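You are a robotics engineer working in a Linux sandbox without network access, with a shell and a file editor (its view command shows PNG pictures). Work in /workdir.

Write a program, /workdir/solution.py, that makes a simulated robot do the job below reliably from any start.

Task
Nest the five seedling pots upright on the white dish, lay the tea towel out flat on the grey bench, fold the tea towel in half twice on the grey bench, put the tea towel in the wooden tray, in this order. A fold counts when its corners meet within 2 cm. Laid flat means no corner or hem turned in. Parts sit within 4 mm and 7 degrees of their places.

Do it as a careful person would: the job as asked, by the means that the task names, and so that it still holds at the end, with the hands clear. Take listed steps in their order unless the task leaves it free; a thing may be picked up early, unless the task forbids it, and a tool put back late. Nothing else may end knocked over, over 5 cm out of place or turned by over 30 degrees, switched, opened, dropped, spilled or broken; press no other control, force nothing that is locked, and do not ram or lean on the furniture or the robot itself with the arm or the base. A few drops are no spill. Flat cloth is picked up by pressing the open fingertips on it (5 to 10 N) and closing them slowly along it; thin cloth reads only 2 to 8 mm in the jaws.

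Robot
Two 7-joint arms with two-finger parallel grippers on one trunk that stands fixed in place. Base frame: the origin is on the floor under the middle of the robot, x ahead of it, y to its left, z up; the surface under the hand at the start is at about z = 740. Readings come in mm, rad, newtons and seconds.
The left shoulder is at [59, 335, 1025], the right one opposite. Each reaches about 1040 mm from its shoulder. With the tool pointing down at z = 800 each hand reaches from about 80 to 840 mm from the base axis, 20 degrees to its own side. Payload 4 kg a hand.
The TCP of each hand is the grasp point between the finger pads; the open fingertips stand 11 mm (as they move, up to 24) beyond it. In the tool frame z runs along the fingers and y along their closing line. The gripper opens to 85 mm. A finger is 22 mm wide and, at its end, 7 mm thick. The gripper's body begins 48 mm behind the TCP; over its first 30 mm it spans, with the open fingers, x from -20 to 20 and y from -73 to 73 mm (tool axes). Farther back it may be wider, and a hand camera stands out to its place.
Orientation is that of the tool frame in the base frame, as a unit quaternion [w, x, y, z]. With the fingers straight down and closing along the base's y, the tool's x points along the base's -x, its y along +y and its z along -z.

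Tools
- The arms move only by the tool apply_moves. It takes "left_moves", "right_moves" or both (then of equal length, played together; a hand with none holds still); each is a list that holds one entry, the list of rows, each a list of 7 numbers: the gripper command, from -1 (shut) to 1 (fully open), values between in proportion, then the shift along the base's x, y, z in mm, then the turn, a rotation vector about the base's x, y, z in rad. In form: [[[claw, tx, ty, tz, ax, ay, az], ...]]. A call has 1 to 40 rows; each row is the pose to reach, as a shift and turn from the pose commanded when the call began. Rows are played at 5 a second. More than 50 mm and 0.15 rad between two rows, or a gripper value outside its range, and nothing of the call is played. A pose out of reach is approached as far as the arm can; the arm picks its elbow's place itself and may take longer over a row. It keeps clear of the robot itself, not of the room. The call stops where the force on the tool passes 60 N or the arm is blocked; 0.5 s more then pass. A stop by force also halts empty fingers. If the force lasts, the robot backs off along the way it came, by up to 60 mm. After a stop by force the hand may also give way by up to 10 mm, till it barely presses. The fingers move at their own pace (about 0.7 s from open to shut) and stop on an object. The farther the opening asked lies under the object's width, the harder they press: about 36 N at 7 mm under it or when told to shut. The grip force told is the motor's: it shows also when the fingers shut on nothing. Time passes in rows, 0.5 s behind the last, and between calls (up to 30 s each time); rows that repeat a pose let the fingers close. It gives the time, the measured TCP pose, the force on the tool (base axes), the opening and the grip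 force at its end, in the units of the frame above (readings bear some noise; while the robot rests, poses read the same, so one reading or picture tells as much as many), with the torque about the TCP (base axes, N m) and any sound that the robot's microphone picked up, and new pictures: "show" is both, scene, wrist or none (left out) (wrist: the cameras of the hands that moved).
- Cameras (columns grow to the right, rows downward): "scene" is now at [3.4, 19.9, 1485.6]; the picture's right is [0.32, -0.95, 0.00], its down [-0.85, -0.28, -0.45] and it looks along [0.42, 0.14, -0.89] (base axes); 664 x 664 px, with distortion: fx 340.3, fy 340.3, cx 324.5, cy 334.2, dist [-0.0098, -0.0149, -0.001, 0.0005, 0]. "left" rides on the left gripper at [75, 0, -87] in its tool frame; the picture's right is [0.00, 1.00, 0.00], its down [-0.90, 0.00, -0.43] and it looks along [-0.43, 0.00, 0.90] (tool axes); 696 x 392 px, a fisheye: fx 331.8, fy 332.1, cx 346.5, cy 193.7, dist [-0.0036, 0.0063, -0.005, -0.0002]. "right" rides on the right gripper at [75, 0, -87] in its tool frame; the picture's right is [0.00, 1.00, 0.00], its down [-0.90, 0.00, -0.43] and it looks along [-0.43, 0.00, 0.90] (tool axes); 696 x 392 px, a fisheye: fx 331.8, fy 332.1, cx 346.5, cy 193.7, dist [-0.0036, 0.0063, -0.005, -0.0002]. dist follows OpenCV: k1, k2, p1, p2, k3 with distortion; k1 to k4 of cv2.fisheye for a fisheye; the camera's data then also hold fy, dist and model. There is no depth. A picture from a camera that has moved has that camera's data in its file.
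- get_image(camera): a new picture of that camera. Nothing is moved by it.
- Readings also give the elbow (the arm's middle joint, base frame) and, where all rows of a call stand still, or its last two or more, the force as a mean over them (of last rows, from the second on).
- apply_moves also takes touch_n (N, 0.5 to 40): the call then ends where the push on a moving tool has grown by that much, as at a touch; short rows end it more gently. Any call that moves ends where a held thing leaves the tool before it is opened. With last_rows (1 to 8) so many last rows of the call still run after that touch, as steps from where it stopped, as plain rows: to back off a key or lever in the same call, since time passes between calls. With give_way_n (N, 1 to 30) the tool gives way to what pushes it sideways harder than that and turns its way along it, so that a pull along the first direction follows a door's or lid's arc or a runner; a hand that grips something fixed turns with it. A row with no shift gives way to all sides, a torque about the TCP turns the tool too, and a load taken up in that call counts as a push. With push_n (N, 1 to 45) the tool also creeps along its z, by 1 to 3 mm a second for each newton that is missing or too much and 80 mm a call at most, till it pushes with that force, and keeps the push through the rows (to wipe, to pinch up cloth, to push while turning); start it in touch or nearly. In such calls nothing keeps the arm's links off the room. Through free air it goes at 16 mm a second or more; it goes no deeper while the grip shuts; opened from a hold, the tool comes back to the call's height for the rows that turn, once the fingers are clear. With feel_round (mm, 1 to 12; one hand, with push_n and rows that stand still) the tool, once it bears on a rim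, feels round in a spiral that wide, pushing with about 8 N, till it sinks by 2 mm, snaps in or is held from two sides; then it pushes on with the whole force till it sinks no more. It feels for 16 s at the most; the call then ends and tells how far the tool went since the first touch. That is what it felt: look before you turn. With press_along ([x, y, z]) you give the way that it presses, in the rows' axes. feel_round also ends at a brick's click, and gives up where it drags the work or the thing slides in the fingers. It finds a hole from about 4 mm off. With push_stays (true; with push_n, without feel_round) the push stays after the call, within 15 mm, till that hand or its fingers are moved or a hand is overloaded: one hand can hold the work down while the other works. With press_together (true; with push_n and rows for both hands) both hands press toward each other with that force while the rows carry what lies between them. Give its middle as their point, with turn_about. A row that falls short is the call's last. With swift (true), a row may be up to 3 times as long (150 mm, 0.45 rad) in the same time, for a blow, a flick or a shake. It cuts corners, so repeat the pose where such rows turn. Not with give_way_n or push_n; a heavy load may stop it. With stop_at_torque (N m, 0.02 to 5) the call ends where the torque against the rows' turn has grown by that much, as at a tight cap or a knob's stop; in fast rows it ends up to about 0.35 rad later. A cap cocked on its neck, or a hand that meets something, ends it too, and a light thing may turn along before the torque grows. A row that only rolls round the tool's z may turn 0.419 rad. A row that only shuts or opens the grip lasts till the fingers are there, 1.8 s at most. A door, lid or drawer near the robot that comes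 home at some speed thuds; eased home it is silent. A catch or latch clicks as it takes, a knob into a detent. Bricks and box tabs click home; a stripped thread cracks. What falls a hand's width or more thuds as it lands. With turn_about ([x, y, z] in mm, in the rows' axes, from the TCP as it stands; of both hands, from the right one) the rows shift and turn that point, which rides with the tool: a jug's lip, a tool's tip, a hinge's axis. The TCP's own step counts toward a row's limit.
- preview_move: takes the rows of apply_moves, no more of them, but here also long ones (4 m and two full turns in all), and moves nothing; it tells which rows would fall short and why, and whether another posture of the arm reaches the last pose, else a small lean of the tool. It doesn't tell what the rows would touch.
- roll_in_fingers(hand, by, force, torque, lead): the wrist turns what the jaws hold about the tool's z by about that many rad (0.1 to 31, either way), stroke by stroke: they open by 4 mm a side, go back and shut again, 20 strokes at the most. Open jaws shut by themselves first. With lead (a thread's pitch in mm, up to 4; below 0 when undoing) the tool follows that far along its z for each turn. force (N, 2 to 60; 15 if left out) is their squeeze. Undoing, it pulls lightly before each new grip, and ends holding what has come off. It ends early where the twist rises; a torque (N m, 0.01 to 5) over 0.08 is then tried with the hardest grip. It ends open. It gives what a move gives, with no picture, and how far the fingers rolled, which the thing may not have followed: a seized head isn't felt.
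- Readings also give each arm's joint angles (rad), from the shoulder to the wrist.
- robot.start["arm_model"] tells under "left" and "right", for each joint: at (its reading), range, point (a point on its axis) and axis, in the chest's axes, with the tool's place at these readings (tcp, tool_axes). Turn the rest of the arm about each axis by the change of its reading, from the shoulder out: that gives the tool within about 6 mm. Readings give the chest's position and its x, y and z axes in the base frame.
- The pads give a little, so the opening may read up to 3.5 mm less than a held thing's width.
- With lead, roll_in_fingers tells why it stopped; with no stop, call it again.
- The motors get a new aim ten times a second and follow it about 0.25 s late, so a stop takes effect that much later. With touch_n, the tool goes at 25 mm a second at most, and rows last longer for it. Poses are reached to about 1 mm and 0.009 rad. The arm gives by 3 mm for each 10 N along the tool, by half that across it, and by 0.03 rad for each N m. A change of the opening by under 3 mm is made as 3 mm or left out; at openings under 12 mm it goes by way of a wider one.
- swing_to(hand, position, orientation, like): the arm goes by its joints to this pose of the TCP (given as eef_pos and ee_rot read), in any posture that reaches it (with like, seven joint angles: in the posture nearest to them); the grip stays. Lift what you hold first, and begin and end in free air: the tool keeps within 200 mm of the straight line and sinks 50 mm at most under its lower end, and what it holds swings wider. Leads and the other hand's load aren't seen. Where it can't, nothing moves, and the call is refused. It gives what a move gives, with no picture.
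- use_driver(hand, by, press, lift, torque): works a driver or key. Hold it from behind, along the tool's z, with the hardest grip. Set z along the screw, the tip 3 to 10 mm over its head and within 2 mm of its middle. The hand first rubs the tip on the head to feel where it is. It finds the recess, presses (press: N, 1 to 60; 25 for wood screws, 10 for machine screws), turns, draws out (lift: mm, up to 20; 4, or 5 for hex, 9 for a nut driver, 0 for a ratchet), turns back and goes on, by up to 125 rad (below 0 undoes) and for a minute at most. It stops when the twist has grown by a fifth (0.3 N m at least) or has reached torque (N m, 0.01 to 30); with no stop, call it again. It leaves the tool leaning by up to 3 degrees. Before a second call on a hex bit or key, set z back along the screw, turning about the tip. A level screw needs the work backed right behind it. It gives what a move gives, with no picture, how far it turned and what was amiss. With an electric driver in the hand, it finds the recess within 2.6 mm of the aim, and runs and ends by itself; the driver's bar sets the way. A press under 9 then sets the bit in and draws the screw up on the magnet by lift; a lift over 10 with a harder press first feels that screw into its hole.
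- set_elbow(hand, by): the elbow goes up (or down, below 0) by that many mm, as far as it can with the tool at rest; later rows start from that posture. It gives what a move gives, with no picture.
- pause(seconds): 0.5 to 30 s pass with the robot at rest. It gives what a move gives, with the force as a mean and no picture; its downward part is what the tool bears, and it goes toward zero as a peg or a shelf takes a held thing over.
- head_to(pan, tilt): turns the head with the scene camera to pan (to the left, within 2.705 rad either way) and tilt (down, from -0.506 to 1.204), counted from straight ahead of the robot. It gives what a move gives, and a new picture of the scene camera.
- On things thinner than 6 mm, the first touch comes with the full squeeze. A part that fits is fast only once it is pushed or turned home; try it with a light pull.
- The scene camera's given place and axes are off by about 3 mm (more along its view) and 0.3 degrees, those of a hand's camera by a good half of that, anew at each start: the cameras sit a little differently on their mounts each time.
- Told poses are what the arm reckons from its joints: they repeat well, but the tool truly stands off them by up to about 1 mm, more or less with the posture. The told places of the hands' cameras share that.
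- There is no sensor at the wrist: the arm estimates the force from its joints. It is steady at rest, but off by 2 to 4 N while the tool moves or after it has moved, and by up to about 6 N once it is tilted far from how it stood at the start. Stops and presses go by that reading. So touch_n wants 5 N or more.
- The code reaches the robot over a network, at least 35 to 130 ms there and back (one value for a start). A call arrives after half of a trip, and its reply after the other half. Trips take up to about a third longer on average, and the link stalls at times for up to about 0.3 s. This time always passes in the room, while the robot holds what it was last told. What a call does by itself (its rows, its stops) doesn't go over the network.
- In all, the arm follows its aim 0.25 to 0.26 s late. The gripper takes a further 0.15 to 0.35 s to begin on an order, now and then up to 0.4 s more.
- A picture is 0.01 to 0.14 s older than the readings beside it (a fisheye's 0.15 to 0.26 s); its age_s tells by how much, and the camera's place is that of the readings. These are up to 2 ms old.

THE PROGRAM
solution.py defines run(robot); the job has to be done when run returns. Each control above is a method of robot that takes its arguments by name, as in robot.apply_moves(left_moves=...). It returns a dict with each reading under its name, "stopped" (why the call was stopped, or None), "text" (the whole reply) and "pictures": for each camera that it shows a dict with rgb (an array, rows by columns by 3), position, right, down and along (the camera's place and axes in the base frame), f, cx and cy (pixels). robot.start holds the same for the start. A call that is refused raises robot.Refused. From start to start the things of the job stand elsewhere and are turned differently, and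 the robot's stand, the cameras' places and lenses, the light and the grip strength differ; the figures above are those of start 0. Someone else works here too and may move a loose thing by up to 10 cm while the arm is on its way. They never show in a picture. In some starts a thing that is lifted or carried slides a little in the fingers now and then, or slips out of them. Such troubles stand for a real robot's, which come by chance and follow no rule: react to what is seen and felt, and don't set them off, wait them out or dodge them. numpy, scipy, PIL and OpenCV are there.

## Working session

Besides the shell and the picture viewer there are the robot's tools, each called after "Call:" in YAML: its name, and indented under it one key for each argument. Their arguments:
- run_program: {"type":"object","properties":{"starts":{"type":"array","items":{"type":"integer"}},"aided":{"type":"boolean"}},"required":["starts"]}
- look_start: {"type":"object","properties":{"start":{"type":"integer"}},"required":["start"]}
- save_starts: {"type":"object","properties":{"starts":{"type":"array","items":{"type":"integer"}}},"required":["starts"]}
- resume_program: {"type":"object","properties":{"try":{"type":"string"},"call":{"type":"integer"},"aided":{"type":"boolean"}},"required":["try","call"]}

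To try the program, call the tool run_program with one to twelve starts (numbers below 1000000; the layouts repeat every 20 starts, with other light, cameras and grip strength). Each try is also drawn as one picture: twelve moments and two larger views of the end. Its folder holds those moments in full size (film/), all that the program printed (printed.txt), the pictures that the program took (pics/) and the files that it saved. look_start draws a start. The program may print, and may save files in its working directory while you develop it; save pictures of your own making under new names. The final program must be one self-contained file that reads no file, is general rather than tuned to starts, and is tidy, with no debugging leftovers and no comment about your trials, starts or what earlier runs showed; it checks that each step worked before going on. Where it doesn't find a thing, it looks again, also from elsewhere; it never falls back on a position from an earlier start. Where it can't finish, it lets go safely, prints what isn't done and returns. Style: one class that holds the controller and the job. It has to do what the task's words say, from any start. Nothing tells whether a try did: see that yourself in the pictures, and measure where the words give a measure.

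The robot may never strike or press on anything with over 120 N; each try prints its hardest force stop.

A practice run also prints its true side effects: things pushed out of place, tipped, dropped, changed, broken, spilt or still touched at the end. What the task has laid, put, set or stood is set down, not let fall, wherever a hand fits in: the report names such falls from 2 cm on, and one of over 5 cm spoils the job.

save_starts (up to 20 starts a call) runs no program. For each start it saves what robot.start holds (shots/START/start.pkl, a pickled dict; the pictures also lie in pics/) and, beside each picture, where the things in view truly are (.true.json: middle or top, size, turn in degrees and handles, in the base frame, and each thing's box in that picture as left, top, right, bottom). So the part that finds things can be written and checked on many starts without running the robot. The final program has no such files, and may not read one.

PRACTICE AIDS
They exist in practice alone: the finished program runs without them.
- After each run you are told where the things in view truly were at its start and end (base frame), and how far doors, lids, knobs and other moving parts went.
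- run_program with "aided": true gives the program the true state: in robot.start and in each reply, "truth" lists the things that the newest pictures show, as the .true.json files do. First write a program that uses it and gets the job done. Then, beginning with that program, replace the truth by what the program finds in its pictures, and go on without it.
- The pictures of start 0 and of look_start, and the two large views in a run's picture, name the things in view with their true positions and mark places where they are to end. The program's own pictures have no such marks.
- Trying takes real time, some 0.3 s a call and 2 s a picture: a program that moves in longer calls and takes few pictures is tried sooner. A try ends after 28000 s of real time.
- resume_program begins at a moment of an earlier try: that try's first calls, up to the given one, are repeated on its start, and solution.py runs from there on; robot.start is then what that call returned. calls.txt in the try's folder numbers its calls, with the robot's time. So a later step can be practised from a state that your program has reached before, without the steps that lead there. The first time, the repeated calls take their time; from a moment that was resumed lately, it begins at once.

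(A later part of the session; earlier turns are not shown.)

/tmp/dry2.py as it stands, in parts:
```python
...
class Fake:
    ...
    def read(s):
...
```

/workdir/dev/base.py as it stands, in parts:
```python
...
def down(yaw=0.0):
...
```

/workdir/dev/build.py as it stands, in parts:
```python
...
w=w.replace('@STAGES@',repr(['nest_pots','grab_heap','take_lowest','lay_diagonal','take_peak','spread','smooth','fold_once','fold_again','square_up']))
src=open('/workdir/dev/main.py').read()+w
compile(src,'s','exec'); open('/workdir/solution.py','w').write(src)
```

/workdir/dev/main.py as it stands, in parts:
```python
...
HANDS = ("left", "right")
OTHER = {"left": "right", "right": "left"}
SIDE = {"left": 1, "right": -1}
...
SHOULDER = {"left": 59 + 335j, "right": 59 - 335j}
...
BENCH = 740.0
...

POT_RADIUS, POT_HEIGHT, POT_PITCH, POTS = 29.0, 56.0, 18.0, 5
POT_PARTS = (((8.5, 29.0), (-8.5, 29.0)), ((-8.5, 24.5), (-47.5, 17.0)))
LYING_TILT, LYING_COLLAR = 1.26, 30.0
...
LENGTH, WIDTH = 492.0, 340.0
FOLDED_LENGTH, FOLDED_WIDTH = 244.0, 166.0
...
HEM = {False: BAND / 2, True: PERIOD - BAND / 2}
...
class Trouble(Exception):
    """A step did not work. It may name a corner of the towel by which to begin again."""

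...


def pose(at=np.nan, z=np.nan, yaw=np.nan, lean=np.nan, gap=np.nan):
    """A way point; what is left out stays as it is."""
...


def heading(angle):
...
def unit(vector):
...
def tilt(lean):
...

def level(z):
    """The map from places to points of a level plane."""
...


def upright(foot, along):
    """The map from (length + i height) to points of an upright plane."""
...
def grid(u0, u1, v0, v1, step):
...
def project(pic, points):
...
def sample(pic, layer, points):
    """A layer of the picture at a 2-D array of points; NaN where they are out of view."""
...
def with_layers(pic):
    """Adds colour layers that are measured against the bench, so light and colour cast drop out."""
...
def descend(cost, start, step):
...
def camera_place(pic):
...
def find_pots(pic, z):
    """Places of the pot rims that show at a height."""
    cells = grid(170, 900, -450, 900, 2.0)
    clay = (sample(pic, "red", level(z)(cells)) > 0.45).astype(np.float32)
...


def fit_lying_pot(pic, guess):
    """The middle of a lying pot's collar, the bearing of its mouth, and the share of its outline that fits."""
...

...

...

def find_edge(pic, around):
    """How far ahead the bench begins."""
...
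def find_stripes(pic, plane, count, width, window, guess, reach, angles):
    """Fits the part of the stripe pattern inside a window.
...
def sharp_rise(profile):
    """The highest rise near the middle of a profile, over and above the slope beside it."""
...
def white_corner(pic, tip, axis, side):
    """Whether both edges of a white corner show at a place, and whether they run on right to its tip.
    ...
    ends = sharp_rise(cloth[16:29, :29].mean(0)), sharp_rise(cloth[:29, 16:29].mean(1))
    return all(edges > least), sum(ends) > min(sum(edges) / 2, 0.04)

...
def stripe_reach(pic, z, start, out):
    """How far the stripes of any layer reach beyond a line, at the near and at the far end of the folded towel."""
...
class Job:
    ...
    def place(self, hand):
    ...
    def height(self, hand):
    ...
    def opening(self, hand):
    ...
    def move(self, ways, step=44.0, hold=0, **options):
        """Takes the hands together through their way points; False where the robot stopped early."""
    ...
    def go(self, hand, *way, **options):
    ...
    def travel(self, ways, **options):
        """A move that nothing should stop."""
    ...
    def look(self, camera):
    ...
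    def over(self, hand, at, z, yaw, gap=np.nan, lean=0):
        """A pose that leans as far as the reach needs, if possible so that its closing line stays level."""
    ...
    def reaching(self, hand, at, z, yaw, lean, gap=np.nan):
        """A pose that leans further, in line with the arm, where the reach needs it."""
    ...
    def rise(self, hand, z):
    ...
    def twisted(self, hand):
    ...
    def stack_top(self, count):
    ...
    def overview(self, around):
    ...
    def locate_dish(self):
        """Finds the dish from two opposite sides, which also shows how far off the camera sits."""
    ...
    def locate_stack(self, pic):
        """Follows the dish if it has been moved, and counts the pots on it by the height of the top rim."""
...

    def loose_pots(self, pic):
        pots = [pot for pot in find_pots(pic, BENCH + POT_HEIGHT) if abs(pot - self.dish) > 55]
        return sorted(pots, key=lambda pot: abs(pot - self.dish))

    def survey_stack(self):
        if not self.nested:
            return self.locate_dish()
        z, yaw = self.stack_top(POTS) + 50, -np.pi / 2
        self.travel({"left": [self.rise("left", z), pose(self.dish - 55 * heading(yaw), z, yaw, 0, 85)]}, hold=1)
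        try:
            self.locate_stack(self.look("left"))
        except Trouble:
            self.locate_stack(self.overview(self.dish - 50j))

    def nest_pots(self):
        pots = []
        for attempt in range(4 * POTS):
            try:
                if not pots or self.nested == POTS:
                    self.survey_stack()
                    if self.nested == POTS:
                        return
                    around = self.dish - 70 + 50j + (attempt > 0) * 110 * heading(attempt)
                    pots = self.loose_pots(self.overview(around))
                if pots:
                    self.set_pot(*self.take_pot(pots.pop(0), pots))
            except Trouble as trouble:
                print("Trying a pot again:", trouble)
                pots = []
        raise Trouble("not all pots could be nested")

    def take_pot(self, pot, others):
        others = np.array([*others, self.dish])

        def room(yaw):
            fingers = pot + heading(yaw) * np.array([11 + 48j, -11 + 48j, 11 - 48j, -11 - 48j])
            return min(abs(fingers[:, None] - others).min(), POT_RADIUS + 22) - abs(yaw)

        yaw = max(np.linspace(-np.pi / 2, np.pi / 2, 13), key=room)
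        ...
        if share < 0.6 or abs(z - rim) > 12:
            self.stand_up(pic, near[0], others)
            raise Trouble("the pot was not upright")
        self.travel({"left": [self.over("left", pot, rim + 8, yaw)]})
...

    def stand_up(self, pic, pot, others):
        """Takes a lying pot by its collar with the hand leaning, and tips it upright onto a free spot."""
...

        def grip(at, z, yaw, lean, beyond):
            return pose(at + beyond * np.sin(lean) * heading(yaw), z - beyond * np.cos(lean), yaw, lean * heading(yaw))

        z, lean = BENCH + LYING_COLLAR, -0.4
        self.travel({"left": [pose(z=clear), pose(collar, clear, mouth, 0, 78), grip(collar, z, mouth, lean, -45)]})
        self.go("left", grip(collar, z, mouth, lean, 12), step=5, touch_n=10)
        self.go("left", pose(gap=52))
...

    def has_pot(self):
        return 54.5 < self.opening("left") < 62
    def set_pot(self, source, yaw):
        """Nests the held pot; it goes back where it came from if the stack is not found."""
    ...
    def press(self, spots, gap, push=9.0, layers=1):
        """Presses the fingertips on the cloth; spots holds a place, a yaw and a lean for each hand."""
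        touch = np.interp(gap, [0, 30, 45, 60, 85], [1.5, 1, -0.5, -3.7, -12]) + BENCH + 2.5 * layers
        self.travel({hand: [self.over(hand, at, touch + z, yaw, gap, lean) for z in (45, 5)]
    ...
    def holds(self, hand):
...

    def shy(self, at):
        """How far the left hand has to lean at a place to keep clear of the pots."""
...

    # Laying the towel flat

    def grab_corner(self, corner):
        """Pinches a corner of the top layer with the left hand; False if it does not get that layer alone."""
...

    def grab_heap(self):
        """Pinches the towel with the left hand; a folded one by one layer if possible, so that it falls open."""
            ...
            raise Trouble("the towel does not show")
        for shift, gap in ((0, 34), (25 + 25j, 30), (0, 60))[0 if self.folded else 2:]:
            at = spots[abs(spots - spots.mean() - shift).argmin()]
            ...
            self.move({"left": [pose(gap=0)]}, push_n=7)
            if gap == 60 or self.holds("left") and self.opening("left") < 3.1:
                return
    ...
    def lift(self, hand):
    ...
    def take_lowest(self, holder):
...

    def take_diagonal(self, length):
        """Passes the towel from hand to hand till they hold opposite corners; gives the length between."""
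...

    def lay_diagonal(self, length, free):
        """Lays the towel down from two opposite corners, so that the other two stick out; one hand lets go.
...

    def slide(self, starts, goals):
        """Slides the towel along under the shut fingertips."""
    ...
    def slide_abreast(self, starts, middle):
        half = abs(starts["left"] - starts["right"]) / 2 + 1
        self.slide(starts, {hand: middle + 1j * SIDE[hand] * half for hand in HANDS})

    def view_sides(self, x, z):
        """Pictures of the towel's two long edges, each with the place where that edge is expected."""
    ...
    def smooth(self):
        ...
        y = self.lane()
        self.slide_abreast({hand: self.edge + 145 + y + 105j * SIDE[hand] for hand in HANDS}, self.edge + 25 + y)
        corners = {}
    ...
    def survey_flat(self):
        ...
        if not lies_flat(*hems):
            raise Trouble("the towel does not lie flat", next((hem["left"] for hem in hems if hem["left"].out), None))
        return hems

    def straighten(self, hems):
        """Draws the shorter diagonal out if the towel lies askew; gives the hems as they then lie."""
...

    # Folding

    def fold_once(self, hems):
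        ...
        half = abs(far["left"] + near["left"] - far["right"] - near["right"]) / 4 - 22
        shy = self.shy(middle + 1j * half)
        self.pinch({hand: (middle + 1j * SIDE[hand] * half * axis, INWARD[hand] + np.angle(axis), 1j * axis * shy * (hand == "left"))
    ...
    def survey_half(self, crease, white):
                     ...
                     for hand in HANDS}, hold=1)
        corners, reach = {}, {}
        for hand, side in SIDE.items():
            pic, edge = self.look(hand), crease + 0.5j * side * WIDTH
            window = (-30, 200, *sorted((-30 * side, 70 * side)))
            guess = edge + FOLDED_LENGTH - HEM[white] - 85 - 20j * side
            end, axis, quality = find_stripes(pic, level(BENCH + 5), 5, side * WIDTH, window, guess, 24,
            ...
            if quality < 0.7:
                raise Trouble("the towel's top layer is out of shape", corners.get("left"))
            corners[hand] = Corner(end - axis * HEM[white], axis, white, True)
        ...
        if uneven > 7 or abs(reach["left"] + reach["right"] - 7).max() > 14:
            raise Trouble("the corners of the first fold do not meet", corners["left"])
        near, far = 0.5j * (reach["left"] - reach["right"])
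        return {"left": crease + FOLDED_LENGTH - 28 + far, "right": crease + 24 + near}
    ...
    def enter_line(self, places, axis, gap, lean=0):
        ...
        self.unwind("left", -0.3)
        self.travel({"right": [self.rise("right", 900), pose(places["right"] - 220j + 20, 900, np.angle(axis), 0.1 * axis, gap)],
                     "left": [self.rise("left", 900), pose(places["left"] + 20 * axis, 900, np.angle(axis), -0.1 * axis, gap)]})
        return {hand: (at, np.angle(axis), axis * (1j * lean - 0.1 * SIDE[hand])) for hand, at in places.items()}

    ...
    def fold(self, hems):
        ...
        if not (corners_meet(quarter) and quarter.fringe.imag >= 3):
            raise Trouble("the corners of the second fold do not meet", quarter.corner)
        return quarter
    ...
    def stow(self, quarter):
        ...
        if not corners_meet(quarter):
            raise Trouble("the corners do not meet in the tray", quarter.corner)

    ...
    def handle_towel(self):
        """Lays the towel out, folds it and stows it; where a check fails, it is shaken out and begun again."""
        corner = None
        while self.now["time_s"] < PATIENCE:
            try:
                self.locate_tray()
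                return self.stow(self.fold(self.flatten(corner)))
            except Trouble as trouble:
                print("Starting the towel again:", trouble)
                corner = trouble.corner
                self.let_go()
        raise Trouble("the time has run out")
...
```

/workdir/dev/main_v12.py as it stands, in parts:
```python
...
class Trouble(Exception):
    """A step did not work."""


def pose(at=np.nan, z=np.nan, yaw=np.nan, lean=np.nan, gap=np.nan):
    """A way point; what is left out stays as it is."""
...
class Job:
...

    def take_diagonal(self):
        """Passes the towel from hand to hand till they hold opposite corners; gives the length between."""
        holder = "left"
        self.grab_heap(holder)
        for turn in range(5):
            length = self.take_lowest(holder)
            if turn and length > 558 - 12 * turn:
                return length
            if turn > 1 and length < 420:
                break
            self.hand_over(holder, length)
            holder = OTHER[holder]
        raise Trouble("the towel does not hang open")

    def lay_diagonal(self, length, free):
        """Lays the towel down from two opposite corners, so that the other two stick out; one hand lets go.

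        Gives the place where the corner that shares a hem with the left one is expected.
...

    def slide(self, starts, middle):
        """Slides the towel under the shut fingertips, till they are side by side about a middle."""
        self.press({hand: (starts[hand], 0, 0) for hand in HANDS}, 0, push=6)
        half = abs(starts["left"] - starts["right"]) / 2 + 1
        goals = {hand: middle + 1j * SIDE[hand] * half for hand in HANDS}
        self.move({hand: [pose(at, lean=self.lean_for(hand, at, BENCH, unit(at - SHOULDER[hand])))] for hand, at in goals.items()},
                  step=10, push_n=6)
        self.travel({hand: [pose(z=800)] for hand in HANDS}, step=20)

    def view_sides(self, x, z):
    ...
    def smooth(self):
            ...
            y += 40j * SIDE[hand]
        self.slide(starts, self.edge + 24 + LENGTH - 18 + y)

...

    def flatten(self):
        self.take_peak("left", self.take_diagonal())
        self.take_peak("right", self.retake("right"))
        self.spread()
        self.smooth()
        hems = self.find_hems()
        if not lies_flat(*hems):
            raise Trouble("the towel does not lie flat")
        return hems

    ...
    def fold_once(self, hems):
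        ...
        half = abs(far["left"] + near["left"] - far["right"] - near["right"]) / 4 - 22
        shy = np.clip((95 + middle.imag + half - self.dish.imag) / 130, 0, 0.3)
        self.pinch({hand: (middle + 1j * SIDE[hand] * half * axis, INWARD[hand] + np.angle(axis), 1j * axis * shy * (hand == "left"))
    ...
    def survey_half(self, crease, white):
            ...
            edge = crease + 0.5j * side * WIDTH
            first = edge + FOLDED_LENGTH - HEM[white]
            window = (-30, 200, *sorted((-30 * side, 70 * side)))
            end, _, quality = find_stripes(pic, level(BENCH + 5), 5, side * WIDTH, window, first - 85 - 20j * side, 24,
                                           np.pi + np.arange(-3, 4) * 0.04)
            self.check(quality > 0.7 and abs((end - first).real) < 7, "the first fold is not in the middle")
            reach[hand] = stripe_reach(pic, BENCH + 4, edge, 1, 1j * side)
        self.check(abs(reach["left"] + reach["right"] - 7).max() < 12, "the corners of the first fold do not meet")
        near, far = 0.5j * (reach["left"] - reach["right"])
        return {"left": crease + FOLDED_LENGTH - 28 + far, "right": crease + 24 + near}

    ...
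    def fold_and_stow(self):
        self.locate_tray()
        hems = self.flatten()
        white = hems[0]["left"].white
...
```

```bash
cd /workdir && cat > dev/t_shear3.py <<'EOF'
import glob,re,ast,numpy as np
rows=[]
def four(l):
    c=np.array(ast.literal_eval(re.match(r'\s+s\d+_view_sides\S+ (\[\[.*\]\])',l).group(1))); z=c[:,0]+1j*c[:,1]
    return z,c
for d in sorted(glob.glob('runs/02[3-8]_*')):
    L=open(d+'/log.txt').read().split('\n')
    for i,l in enumerate(L):
        if not l.startswith('== smooth'): continue
        V=[x for x in L[i:i+60] if re.match(r'\s+s\d+_view_sides_\d+_left',x)]
        S=[x for x in L[i:i+40] if re.search(r' slide_\d+ ',x)]
        if len(V)<2 or len(S)<6: continue
        z0,c0=four(V[0]); z,c=four(V[1])
        k=[np.argmax((z*w).real) for w in (1-1j,1+1j,-1-1j,-1+1j)]
        fl,fr,nl,nr=z[k]
        if abs(abs(fl-nl)-492)>10 or abs(abs(fr-nr)-492)>10 or abs(abs(fl-fr)-344)>8 or abs(abs(nl-nr)-344)>10: continue
        true=np.degrees(np.angle((fl+fr-nl-nr)/((fl+nl-fr-nr)/1j)))
        a,b,e,f=z0[k]
        P=[[complex(x) for x in re.findall(r'\| . (\S+j) ',s)] for s in S[:6]]
        rows.append((true,(a+b-fl-fr).imag/2,np.degrees(np.angle((a-b)/1j)),(e+f-a-b).imag/2,np.degrees(np.angle((fl-fr)/1j)),np.degrees(np.angle((nl-nr)/1j)),np.degrees(np.angle(fl+fr-nl-nr)),(P[4][0]-P[4][1]).real,(P[4][0]+P[4][1]-P[3][0]-P[3][1]).imag/2))
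R=np.array(rows); print(len(R)); print('true, dy far, hem angle0, near-far dy0, far hem, near hem, long, hand dx, hand dy'); print(R.mean(0).round(2),R.std(0).round(2))
print(np.round(R[np.argsort(R[:,0])][::2],1))
for cols in ([1],[2],[3],[1,2],[1,2,3]):
    A=np.c_[R[:,cols],np.ones(len(R))]; p=np.linalg.lstsq(A,R[:,0],rcond=None)[0]; print(cols,p.round(3),np.std(R[:,0]-A@p).round(2))
EOF
python dev/t_shear3.py; python dev/sheet.py /tmp/a.png 2 1.0 runs/028_start165/s043*.pkl runs/028_start178/s083*.pkl
```

```text
68
true, dy far, hem angle0, near-far dy0, far hem, near hem, long, hand dx, hand dy
[ -0.73 -13.82  -0.98  16.35   0.08   0.08  -0.65   0.73  13.58] [ 0.77 16.78  2.33 18.53  1.05  1.22  1.03  0.6  16.3 ]
[[ -2.6  -3.5   2.2  11.5   0.5   0.2  -2.3   0.    3.2]
 [ -2.1 -43.5  -4.1  35.    0.5   1.9  -0.9   0.7  43.3]
 [ -1.7 -35.5  -6.5  35.    4.1   5.3   3.    0.4  30.6]
 [ -1.7 -12.5   0.2  22.    0.5   0.   -1.4   0.7  12.8]
 [ -1.6 -22.5  -1.8  34.    0.7   0.8  -0.8   0.5  21.5]
 [ -1.5  14.    4.5 -22.   -0.7   0.3  -1.6   1.1 -12.3]
 [ -1.5 -27.   -1.7  30.    0.3   0.5  -1.   -0.1  27.1]
 [ -1.3 -18.    0.2  16.    0.5   0.   -1.    1.   17.6]
 [ -1.2   0.5  -0.3  16.5   0.3  -0.2  -1.2   0.5  -0.8]
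 [ -1.2 -27.5  -2.2  32.    0.5   0.5  -0.7   0.3  28.2]
 [ -1.1 -17.   -0.3  17.5   0.5   0.7  -0.5   0.8  16.6]
 [ -1.1 -13.    0.   12.5   0.3   0.   -0.9   0.4  12.1]
 [ -1.   -9.    0.   13.5  -0.2  -0.3  -1.3   0.7   8.6]
 [ -1.  -24.   -1.7  29.   -0.2  -0.5  -1.3   0.9  23.5]
 [ -0.9 -11.   -0.8  17.5   0.5   0.   -0.7  -0.4   8.6]
 [ -0.9 -10.5   0.5  13.    0.2  -0.2  -0.9   0.9  10.7]
 [ -0.9 -60.5  -5.   60.   -0.3  -0.5  -1.3  -0.4  59.2]
 [ -0.8 -50.5  -5.5  57.    1.    0.5  -0.1   1.1  49. ]
 [ -0.7  -7.    0.8   5.    0.2   0.2  -0.5   1.    6.3]
 [ -0.6 -30.   -3.1  36.5   0.    0.2  -0.5   0.   29.1]
 [ -0.5 -15.5  -2.7  26.    0.8   1.2   0.5   0.2  15.4]
 [ -0.5 -22.5  -0.7  12.5   0.    0.   -0.5  -0.6  22.2]
 [ -0.4  -3.    0.3   6.    0.8   0.7   0.3   1.1   2.8]
 [ -0.4   3.5   0.7  -2.5  -0.7  -0.7  -1.    1.1  -2.9]
 [ -0.3  -7.5  -0.7   8.   -0.7  -0.5  -0.9   0.9   7.3]
 [ -0.3  -1.    0.3   6.   -0.3  -0.7  -0.8   1.6  -0.2]
 [ -0.2 -63.5 -10.9  87.5  -0.2   0.   -0.3   1.1  60.8]
 [ -0.1  -7.   -1.    9.   -0.2   0.3  -0.1   1.2   5.9]
 [ -0.1  -6.5  -0.5   7.5   0.5   0.7   0.5   0.5   6.1]
 [ -0.1   7.   -0.5   1.5  -0.3   0.   -0.2   1.4  -7.5]
 [  0.1  -8.5  -0.3   7.5   0.   -0.5  -0.1   0.5   9.5]
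 [  0.2 -27.5  -4.5  19.    0.3   0.    0.4   1.2  26.5]
 [  0.7   8.   -1.8   5.   -1.3  -1.2  -0.6   1.7  -7.5]
 [  1.  -10.   -1.7   8.5  -6.3  -6.4  -5.3   0.1  11.2]]
[1] [ 0.011 -0.577] 0.74
[2] [-0.015 -0.747] 0.77
[3] [-0.012 -0.532] 0.73
[1, 2] [ 0.053 -0.347 -0.339] 0.63
[1, 2, 3] [ 0.002 -0.474 -0.063 -0.133] 0.53
```

View /tmp/a.png

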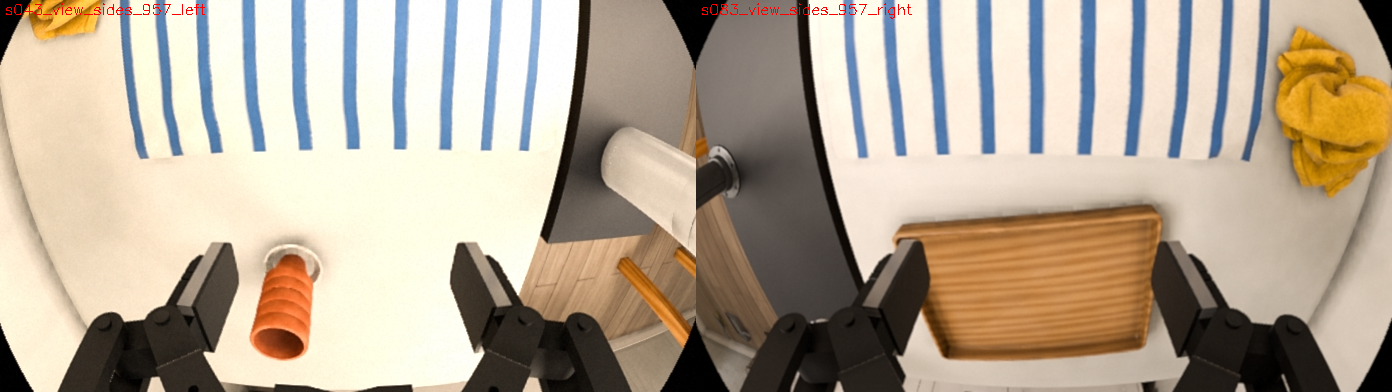

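```bash
cd /workdir && cat > dev/t_white.py <<'EOF'
import sys,glob,pickle,re; sys.path.insert(0,'dev')
import numpy as np, main
from main import *
S=[]
for d in sorted(glob.glob('runs/02[0-8]_*')):
    L=open(d+'/log.txt').read().split('\n'); on=False
    for i,l in enumerate(L):
        if l.startswith('== find_hems') or l.startswith('== survey_flat'): on=True; N=[]; C=[]
        if not on: continue
        m=re.match(r'\s+(s\d+_view_sides\S+)',l)
        if m: N.append(m.group(1))
        m=re.match(r'\s+find_corner -> \(([^,]+), <([^,]+), (\w+), (\w+)',l)
        if m: C.append((complex(m.group(1)),np.exp(1j*np.radians(float(m.group(2)))),m.group(3)=='True',m.group(4)=='True'))
        if l.startswith('== ') and len(C)<4 and N: on=False
        if len(C)==4:
            on=False
            ends=[c[0]+c[1]*HEM[c[2]] for c in C]
            if any(abs(abs(ends[k]-ends[k+2])-442.8)>10 for k in (0,1)): continue
            for k,(at,axis,white,out) in enumerate(C):
                D=pickle.load(open(f'{d}/{N[k%2]}.pkl','rb')); t=[t for t in D['truth'] if t['name']=='tea towel']
                if not t: continue
                own=np.array(t[0]['own_corners']); z=own[:,0]+1j*own[:,1]; j=abs(z-ends[k]).argmin()
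                if j not in (1,2): continue
                tip=ends[k]-axis*HEM[True]; side=(1,-1)[k//2]*(1,-1)[k%2]
                pic=with_layers(D['pic'])
                cells = grid(-14, 80, -14, 66, 1.0)
                points = level(BENCH + 2)(tip + axis * (cells.real + 1j * side * cells.imag))
                light, red, yellow = (sample(pic, layer, points) for layer in ("light", "red", "yellow"))
                S.append(dict(name=d[5:]+'/'+N[k%2][:4]+'fn'[k//2]+'lr'[k%2],err=abs(z[j]-tip),z=own[j,2],light=light,red=red,yellow=yellow,res=white_corner(pic,tip,axis,side)))
pickle.dump(S,open('/tmp/white.pkl','wb'))
for s in S:
    light,red,yellow=s['light'],s['red'],s['yellow']
    cloth = light + 2 * red + yellow
    ref=sharp_rise(cloth[69:94, :29].mean(0))
    edges = sharp_rise(cloth[18:43, :29].mean(0)), sharp_rise(cloth[:29, 22:].mean(1))
    ends = sharp_rise(cloth[16:29, :29].mean(0)), sharp_rise(cloth[:29, 16:29].mean(1))
    if not all(s['res']) or s['err']>11: print(s['name'],'err %.0f z%.0f'%(s['err'],s['z']),[int(x) for x in s['res']],'ref %.3f'%ref,'edges',np.round(edges,3),'ends',np.round(ends,3),'dark %.2f'%(light[16:43].min()-np.median(light[39:43])))
print(len(S))
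EOF
python dev/t_white.py
```

```text
020_start25/s038fr err 23 z760 [0, 0] ref 0.116 edges [-0.028 -0.02 ] ends [-0.023  0.059] dark -0.89
020_start29/s047nr err 100 z742 [0, 0] ref 0.057 edges [0.014 0.005] ends [ 0.006 -0.005] dark -0.76
020_start34/s029nr err 6 z741 [0, 0] ref 0.061 edges [0.025 1.299] ends [0.119 1.707] dark -2.58
020_start34/s033nr err 2 z741 [0, 1] ref 0.059 edges [0.008 0.03 ] ends [0.014 0.041] dark -0.05
021_start42/s039nl err 119 z742 [0, 1] ref -0.001 edges [ 0.022 -0.007] ends [0.017 0.004] dark -0.43
021_start42/s043fl err 25 z741 [1, 0] ref 0.055 edges [0.02  0.056] ends [0.003 0.011] dark -0.09
021_start42/s047fl err 26 z741 [1, 0] ref 0.069 edges [0.042 0.046] ends [0.017 0.005] dark -0.11
022_start63/s056fl err 22 z756 [1, 1] ref 0.098 edges [0.062 0.061] ends [0.022 0.058] dark -0.35
022_start64/s098nr err 38 z759 [0, 0] ref 0.036 edges [-0.011  0.026] ends [-0.004 -0.003] dark -0.49
022_start65/s129fr err 6 z741 [0, 1] ref 0.158 edges [0.046 0.08 ] ends [0.032 0.076] dark -0.08
022_start69/s125nl err 10 z741 [1, 0] ref 0.082 edges [0.048 0.051] ends [0.014 0.02 ] dark -0.11
022_start72/s093fr err 21 z741 [0, 0] ref 0.062 edges [0.457 0.24 ] ends [0.555 0.316] dark -1.07
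023_start80/s091nr err 18 z745 [1, 1] ref 0.030 edges [0.05 0.04] ends [0.072 0.046] dark -0.22
023_start90/s124fr err 12 z741 [1, 0] ref 0.073 edges [0.029 0.03 ] ends [-0.006 -0.006] dark -0.32
025_start101/s116fr err 9 z741 [0, 0] ref 0.065 edges [0.113 0.236] ends [0.124 0.272] dark -0.49
025_start108/s112fr err 27 z757 [0, 0] ref 0.118 edges [0.104 0.201] ends [ 0.374 -0.064] dark -0.52
025_start113/s096nr err 4 z753 [1, 0] ref 0.020 edges [0.037 0.03 ] ends [0.004 0.027] dark -0.11
025_start114/s031nl err 11 z755 [0, 0] ref 0.044 edges [0.014 0.066] ends [-0.01   0.067] dark -0.50
026_start121/s138fr err 7 z760 [0, 0] ref 0.172 edges [-0.027  0.09 ] ends [0.008 0.049] dark -0.47
026_start134/s033nr err 1 z741 [0, 0] ref 0.024 edges [0.742 1.348] ends [1.377 0.963] dark -2.50
027_start148/s049nl err 12 z752 [0, 1] ref 0.012 edges [0.005 0.019] ends [0.01  0.008] dark -0.33
027_start149/s032fl err 26 z741 [1, 0] ref 0.058 edges [0.028 0.059] ends [0.014 0.006] dark -0.11
027_start153/s079nr err 11 z746 [1, 1] ref 0.036 edges [0.034 0.018] ends [0.036 0.009] dark -0.10
028_start165/s043nl err 7 z741 [0, 1] ref -0.006 edges [0.008 0.01 ] ends [0.008 0.009] dark -0.05
028_start165/s085fr err 26 z741 [1, 0] ref 0.126 edges [0.081 0.055] ends [ 0.008 -0.013] dark -0.21
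028_start174/s046fl err 47 z742 [0, 0] ref 0.035 edges [0.01  0.034] ends [0.007 0.014] dark -0.14
028_start174/s073fl err 48 z743 [0, 0] ref 0.066 edges [0.007 0.05 ] ends [0.01  0.006] dark -0.14
028_start174/s095fl err 42 z741 [0, 0] ref 0.128 edges [0.009 0.051] ends [0.007 0.004] dark -0.18
028_start178/s083nr err 5 z741 [0, 1] ref 0.032 edges [0.021 0.008] ends [0.028 0.034] dark -0.06
240
```

```bash
cd /workdir && cp dev/main.py dev/main_v13.py && cat > /tmp/edit2.py <<'EOF'
s=open('/workdir/dev/main.py').read()
def rep(a,b):
    global s
    assert s.count(a)==1,(s.count(a),a)
    s=s.replace(a,b)
def between(a,b,new):
    global s
    i=s.index(a); j=s.index(b,i) if b else len(s)
    s=s[:i]+new+s[j:]

# no restart by a remembered corner, no straightening
between('''    """A step did not work. It may''','''def pose(''','''    """A step did not work."""


''')
between("    def grab_corner(self","    def grab_heap(","")
between("    def straighten(self","    # Folding",'''    def flatten(self):
        """Gets two corners of a hem neatly into the hands and lays the towel out from them; gives its hems."""
        self.take_peak("left", self.take_diagonal())
        self.take_peak("right", self.retake("right"))
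        self.spread()
        self.smooth()
        return self.survey_flat()

''')
rep('''Trouble("the towel does not lie flat", next((hem["left"] for hem in hems if hem["left"].out), None))''','''Trouble("the towel does not lie flat")''')
rep(''', corners.get("left"))''',")")
rep('''do not meet", corners["left"])''','''do not meet")''')
rep('''do not meet", quarter.corner)''','''do not meet")''')
rep('''in the tray", quarter.corner)''','''in the tray")''')
rep("        corners, reach = {}, {}\n","        reach = {}\n")
between("            guess = edge + FOLDED_LENGTH - HEM[white] - 85","        near, far = 0.5j * (reach",'''            first = edge + FOLDED_LENGTH - HEM[white]
            end, _, quality = find_stripes(pic, level(BENCH + 5), 5, side * WIDTH, window, first - 85 - 20j * side, 24,
                                           np.pi + np.arange(-3, 4) * 0.04)
            if quality < 0.7 or abs((end - first).real) > 7:
                raise Trouble("the first fold is not in the middle")
            reach[hand] = stripe_reach(pic, BENCH + 4, edge, 1j * side)
        if abs(reach["left"] + reach["right"] - 7).max() > 14:
            raise Trouble("the corners of the first fold do not meet")
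''')
rep("        corner = None\n        while","        while")
rep("self.flatten(corner)","self.flatten()")
rep("                corner = trouble.corner\n","")
between("    def take_diagonal(self","    def lay_diagonal(",'''    def take_diagonal(self):
        """Passes the towel from hand to hand till they hold opposite corners; gives the length between."""
        holder = "left"
        self.grab_heap()
        self.lift(holder)
        self.folded = False
        for turn in range(5):
            length = self.take_lowest(holder)
            if turn and length > 558 - 12 * turn:
                return length
            if turn > 1 and length < 420:
                break
            self.hand_over(holder, length)
            holder = OTHER[holder]
        raise Trouble("the towel does not hang open")

''')
rep('''        for shift, gap in ((0, 34), (25 + 25j, 30), (0, 60))[0 if self.folded else 2:]:''','''        for shift, gap in ((0, 34), (-25 + 25j, 34), (0, 60))[0 if self.folded else 2:]:''')
rep('''self.holds("left") and self.opening("left") < 3.1:''','''1.8 <= self.opening("left") < 3.1:''')
between("    def slide(self, starts, goals):","    def view_sides(",'''    def slide(self, starts, middle):
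        """Slides the towel under the shut fingertips, till they are side by side about a middle."""
        self.press({hand: (starts[hand], 0, 0) for hand in HANDS}, 0, push=6)
        half = abs(starts["left"] - starts["right"]) / 2 + 1
        self.move({hand: [self.reaching(hand, middle + 1j * SIDE[hand] * half, self.height(hand), 0, 0)] for hand in HANDS},
                  step=10, push_n=6)
        self.travel({hand: [pose(z=800)] for hand in HANDS}, step=20)

''')
s=s.replace("self.slide_abreast(","self.slide(")
rep('''        self.slide(starts, self.edge + 24''','''        too_close = max(starts["left"].imag + 115 - self.dish.imag, 0)
        starts["left"] -= 1j * too_close
        y -= 0.5j * too_close
        self.slide(starts, self.edge + 24''')
between("    def shy(self, at):","    # Laying the towel flat","")
rep("self.shy(middle + 1j * half)","np.clip((95 + middle.imag + half - self.dish.imag) / 130, 0, 0.3)")
rep('''        touch = np.interp(gap, [0, 30''','''        if "left" in spots and self.clearance(*spots["left"]) < 0:
            raise Trouble("the towel lies too close to the pots")
        touch = np.interp(gap, [0, 30''')
rep('''        self.travel({"right": [self.rise("right", 900), pose(places["right"] - 220j + 20, 900, np.angle(axis), 0.1 * axis, gap)],
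                     "left": [self.rise("left", 900), pose(places["left"] + 20 * axis, 900, np.angle(axis), -0.1 * axis, gap)]})
''','''        waiting = {"left": places["left"] + 20 * axis, "right": places["right"] + 20 - 220j}
        self.travel({hand: [self.rise(hand, 900), self.reaching(hand, at, 900, np.angle(axis), -0.1 * SIDE[hand] * axis, gap)]
                     for hand, at in waiting.items()})
''')
rep('''    return all(edges > least), sum(ends)''','''    return all(edges > least) or min(ends) > 0.012 and sum(ends) > 0.05, sum(ends)''')

# pots
rep("cells = grid(170, 900, -450, 900, 2.0)","cells = grid(130, 900, -450, 900, 2.0)")
between("def fit_lying_pot(","def find_edge(",'''def fit_fallen_pot(pic, guess):
    """Fits the outline of a pot that lies on its side or stands on its rim.

    Gives the middle of its collar and the bearing of its mouth, which is None if it points down.
    """
    clay, circle = pic["red"] > 0.25, heading(np.arange(20) * np.pi / 10)
    parts = [np.vstack([level(z)(radius * circle) for z, radius in part]) for part in POT_PARTS]

    def fit(at, mouth, slant, z):
        def misfit(p):
            drawn = np.zeros(clay.shape, np.uint8)
            for part in parts:
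                points = tilt(-slant * heading(p[2] / 30)).apply(part) + [p[0], p[1], z]
                cv2.fillConvexPoly(drawn, cv2.convexHull(np.c_[project(pic, points)].round().astype(np.int32)), 1)
            halo = cv2.dilate(drawn, np.ones((7, 7), np.uint8)) > drawn
            return (0.4 * clay[halo].sum() / max(halo.sum(), 1)) - clay[drawn > 0].sum() / max(drawn.sum(), 1)
        return descend(misfit, np.array([at.real, at.imag, 30 * mouth]), 8)

    lying = min((fit(guess + 12 * heading(mouth), mouth, LYING_TILT, BENCH + LYING_COLLAR)
                 for mouth in np.arange(8) * np.pi / 4), key=lambda result: result.fun)
    inverted = fit(guess, 0, np.pi, BENCH + POT_COLLAR / 2)
    best = min(lying, inverted, key=lambda result: result.fun)
    if best.fun > -0.8:
        raise Trouble("a pot does not show clearly")
    return complex(*best.x[:2]), best.x[2] / 30 if best is lying else None


''')
rep("POT_RADIUS, POT_HEIGHT, POT_PITCH, POTS = 29.0, 56.0, 18.0, 5","POT_RADIUS, POT_HEIGHT, POT_COLLAR, POT_PITCH, POTS = 29.0, 56.0, 17.0, 18.0, 5")
rep('''def level(z):''','''def grip(at, z, yaw, lean, beyond):
    """The pose whose fingertips reach so far beyond a point."""
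    return pose(at + beyond * np.sin(abs(lean)) * unit(lean), z - beyond * np.cos(abs(lean)), yaw, lean)


def level(z):''')
between("    def loose_pots(self","    def take_pot(self",'''    def loose_pots(self, pic):
        """The pots that a picture shows beside the stack, the nearest to it first."""
        rim, top = BENCH + POT_HEIGHT, self.stack_top(self.nested)
        stack = self.dish + (self.dish - camera_place(pic)) * (top - rim) / (pic["position"][2] - top)
        pots = [pot for pot in find_pots(pic, rim) if min(abs(pot - self.dish), abs(pot - stack)) > 55]
        return sorted(pots, key=lambda pot: abs(pot - self.dish))

    def survey_stack(self):
        if self.nested:
            z, yaw = self.stack_top(POTS) + 50, -np.pi / 2
            self.travel({"left": [self.rise("left", z), pose(self.dish - 55 * heading(yaw), z, yaw, 0, 85)]}, hold=1)
            with suppress(Trouble):
                return self.locate_stack(self.look("left"))
            with suppress(Trouble):
                return self.locate_stack(self.overview(self.dish - 50j))
        self.locate_dish()
        self.nested = 0

    def nest_pots(self):
        pots = []
        for attempt in range(6 * POTS):
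            try:
                if not pots or self.nested == POTS:
                    self.survey_stack()
                    if self.nested == POTS:
                        return
                    around = self.dish - 70 + 20j + (attempt > 0) * 90 * heading(2.4 * attempt)
                    pots = self.loose_pots(self.overview(around)) or self.loose_pots(self.look("scene"))
                if pots:
                    self.set_pot(*self.take_pot(pots.pop(0), pots))
            except Trouble as trouble:
                print("Trying a pot again:", trouble)
                pots = []
                if self.twisted("left"):
                    self.withdraw("left")
        raise Trouble("not all pots could be nested")

''')
rep("            self.stand_up(pic, near[0], others)\n","            self.right_pot(*fit_fallen_pot(pic, near[0]), others)\n")
between("    def stand_up(self","    def has_pot(",'''    def clearance(self, at, yaw, lean):
        """How far the body and the camera of the left hand keep from the stack, its fingertips being at a place."""
        stack = (self.dish - at + 100 * lean) / heading(yaw)
        return abs(stack - np.clip(stack.real, 0, 75) - 1j * np.clip(stack.imag, -45, 45)) - 30 - POT_RADIUS

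    def plan_righting(self, collar, mouth):
        """The yaw and lean in which to take a fallen pot, and how far to tip it then.

        Only a hand that leans over the mouth can tip it. Where that is out of reach, the pot is first laid better.
        """
        bearing = np.angle(collar - SHOULDER["left"])
        if mouth is None:
            grips = [(turn, -0.4, LYING_TILT) for turn in (0, 0.7, -0.7, 1.4, -1.4)]
        else:
            turn = np.angle(heading(mouth - bearing))
            grips = [(turn, -0.4, LYING_TILT), *((t, 0, 0) for t in sorted((turn, turn - np.pi * np.sign(turn)), key=abs))]
        plans = []
        for turn, lean, tip in grips:
            yaw = bearing + turn
            lean = self.over("left", collar, BENCH + 20, yaw, lean=lean * heading(yaw))[3]
            if abs(turn) < (1.5 if tip else 2.4) and (lean / heading(yaw)).real + tip < 1.35:
                plans.append((yaw, lean, tip))
        return max(plans or [(yaw, lean, 0)], key=lambda plan: min(self.clearance(collar, *plan[:2]), 0))

    def right_pot(self, collar, mouth, others):
        """Takes a fallen pot by its collar and sets it on a free spot, one step nearer to upright."""
        yaw, lean, tip = self.plan_righting(collar, mouth)
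        z = BENCH + (POT_COLLAR + 1 if mouth is None else LYING_COLLAR)
        clear = max(self.stack_top(self.nested), BENCH + POT_HEIGHT) + 55
        self.travel({"left": [self.rise("left", clear), grip(collar, clear + 10, yaw, lean, -45), pose(gap=78),
                              grip(collar, z, yaw, lean, -45)]})
        self.go("left", grip(collar, z, yaw, lean, 12), step=5, touch_n=10)
        self.go("left", pose(gap=52))
        if not self.has_pot():
            self.go("left", pose(gap=78))
            raise Trouble("a fallen pot was missed")
        spot = max(self.dish + np.array([110 + 120j, 190 + 60j]), key=lambda spot: min(abs(spot - others).min(), 90))
        turned = -0.6 + (np.pi if mouth is not None and np.cos(mouth - yaw) < 0 else 0)
        lean *= heading(turned - yaw)
        carried, tipped = (self.over("left", spot, clear, turned, lean=lean + more * heading(turned))[3] for more in (0, tip))
        self.travel({"left": [pose(z=clear), grip(spot, clear + 12, turned, carried, 12),
                              *(grip(spot, z, turned, tipped, 12) for z in (clear, BENCH + POT_HEIGHT + 6))]})
        self.go("left", pose(z=self.height("left") - 40), step=3, touch_n=5)
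        self.go("left", pose(gap=76))
        self.travel({"left": [grip(self.place("left"), self.height("left"), turned, tipped, -60), pose(z=clear)]}, step=25)

''')
open('/workdir/dev/main.py','w').write(s)
EOF
python /tmp/edit2.py && cat > /tmp/t.py <<'EOF'
import sys,pickle,glob,time; sys.path.insert(0,'dev')
import numpy as np, main
from main import *
od=main.descend
for f in ['166/s011','167/s015','167/s018','169/s020','169/s029','169/s032','169/s044','169/s006']:
    D=pickle.load(open(glob.glob(f'runs/028_start{f}*.pkl')[0],'rb')); pic=with_layers(D['pic'])
    P=[t for t in D['truth'] if t['name']=='seedling pot']; t=max(P,key=lambda t:t['tilt'])
    c=complex(*t['centre'][:2]); near=min(find_pots(pic,796),key=lambda p:abs(p-c))
    F=[]
    def d(*a): r=od(*a); F.append(round(r.fun,2)); return r
    main.descend=d; t0=time.time()
    try: r=fit_fallen_pot(pic,near)
    except Trouble as e: r=e
    print(f,t['centre'],t['tilt'],near,r,min(F[:8]),F[8],round(time.time()-t0,1))
EOF
python /tmp/t.py
```

```text
166/s011 [372.0, 527.0, 764.0] 72 (374+530j) ((357.39108190253876+513.0545833710834j), np.float64(3.8406831132632475)) -0.95 -0.74 0.4
167/s015 [266.0, 440.0, 764.0] 72 (278+438j) ((259.2962846245477+423.8474728533308j), np.float64(4.333576796184778)) -0.98 -0.72 0.5
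167/s018 [266.0, 440.0, 764.0] 72 (280+438j) ((259.66076908150535+424.1084145350673j), np.float64(4.332476313099848)) -0.97 -0.71 0.5
169/s020 [186.0, 395.0, 768.0] 180 (210+394j) ((184.28588877619165+394.2985430857672j), None) -0.84 -0.94 0.5
169/s029 [189.0, 395.0, 768.0] 180 (206+394j) ((186.89827516396699+394.40648012048337j), None) -0.85 -0.94 0.4
169/s032 [189.0, 395.0, 768.0] 180 (210+394j) ((186.92758338370544+394.5110152386442j), None) -0.84 -0.94 0.5
169/s044 [188.0, 396.0, 768.0] 180 (206+394j) ((186.67503812556924+395.143098226826j), None) -0.85 -0.94 0.5
169/s006 [272.0, 582.0, 768.0] 0 (330+588j) ((362.59123702679955+603.3793074495729j), np.float64(0.46588977674570614)) -0.82 -0.67 0.4
```

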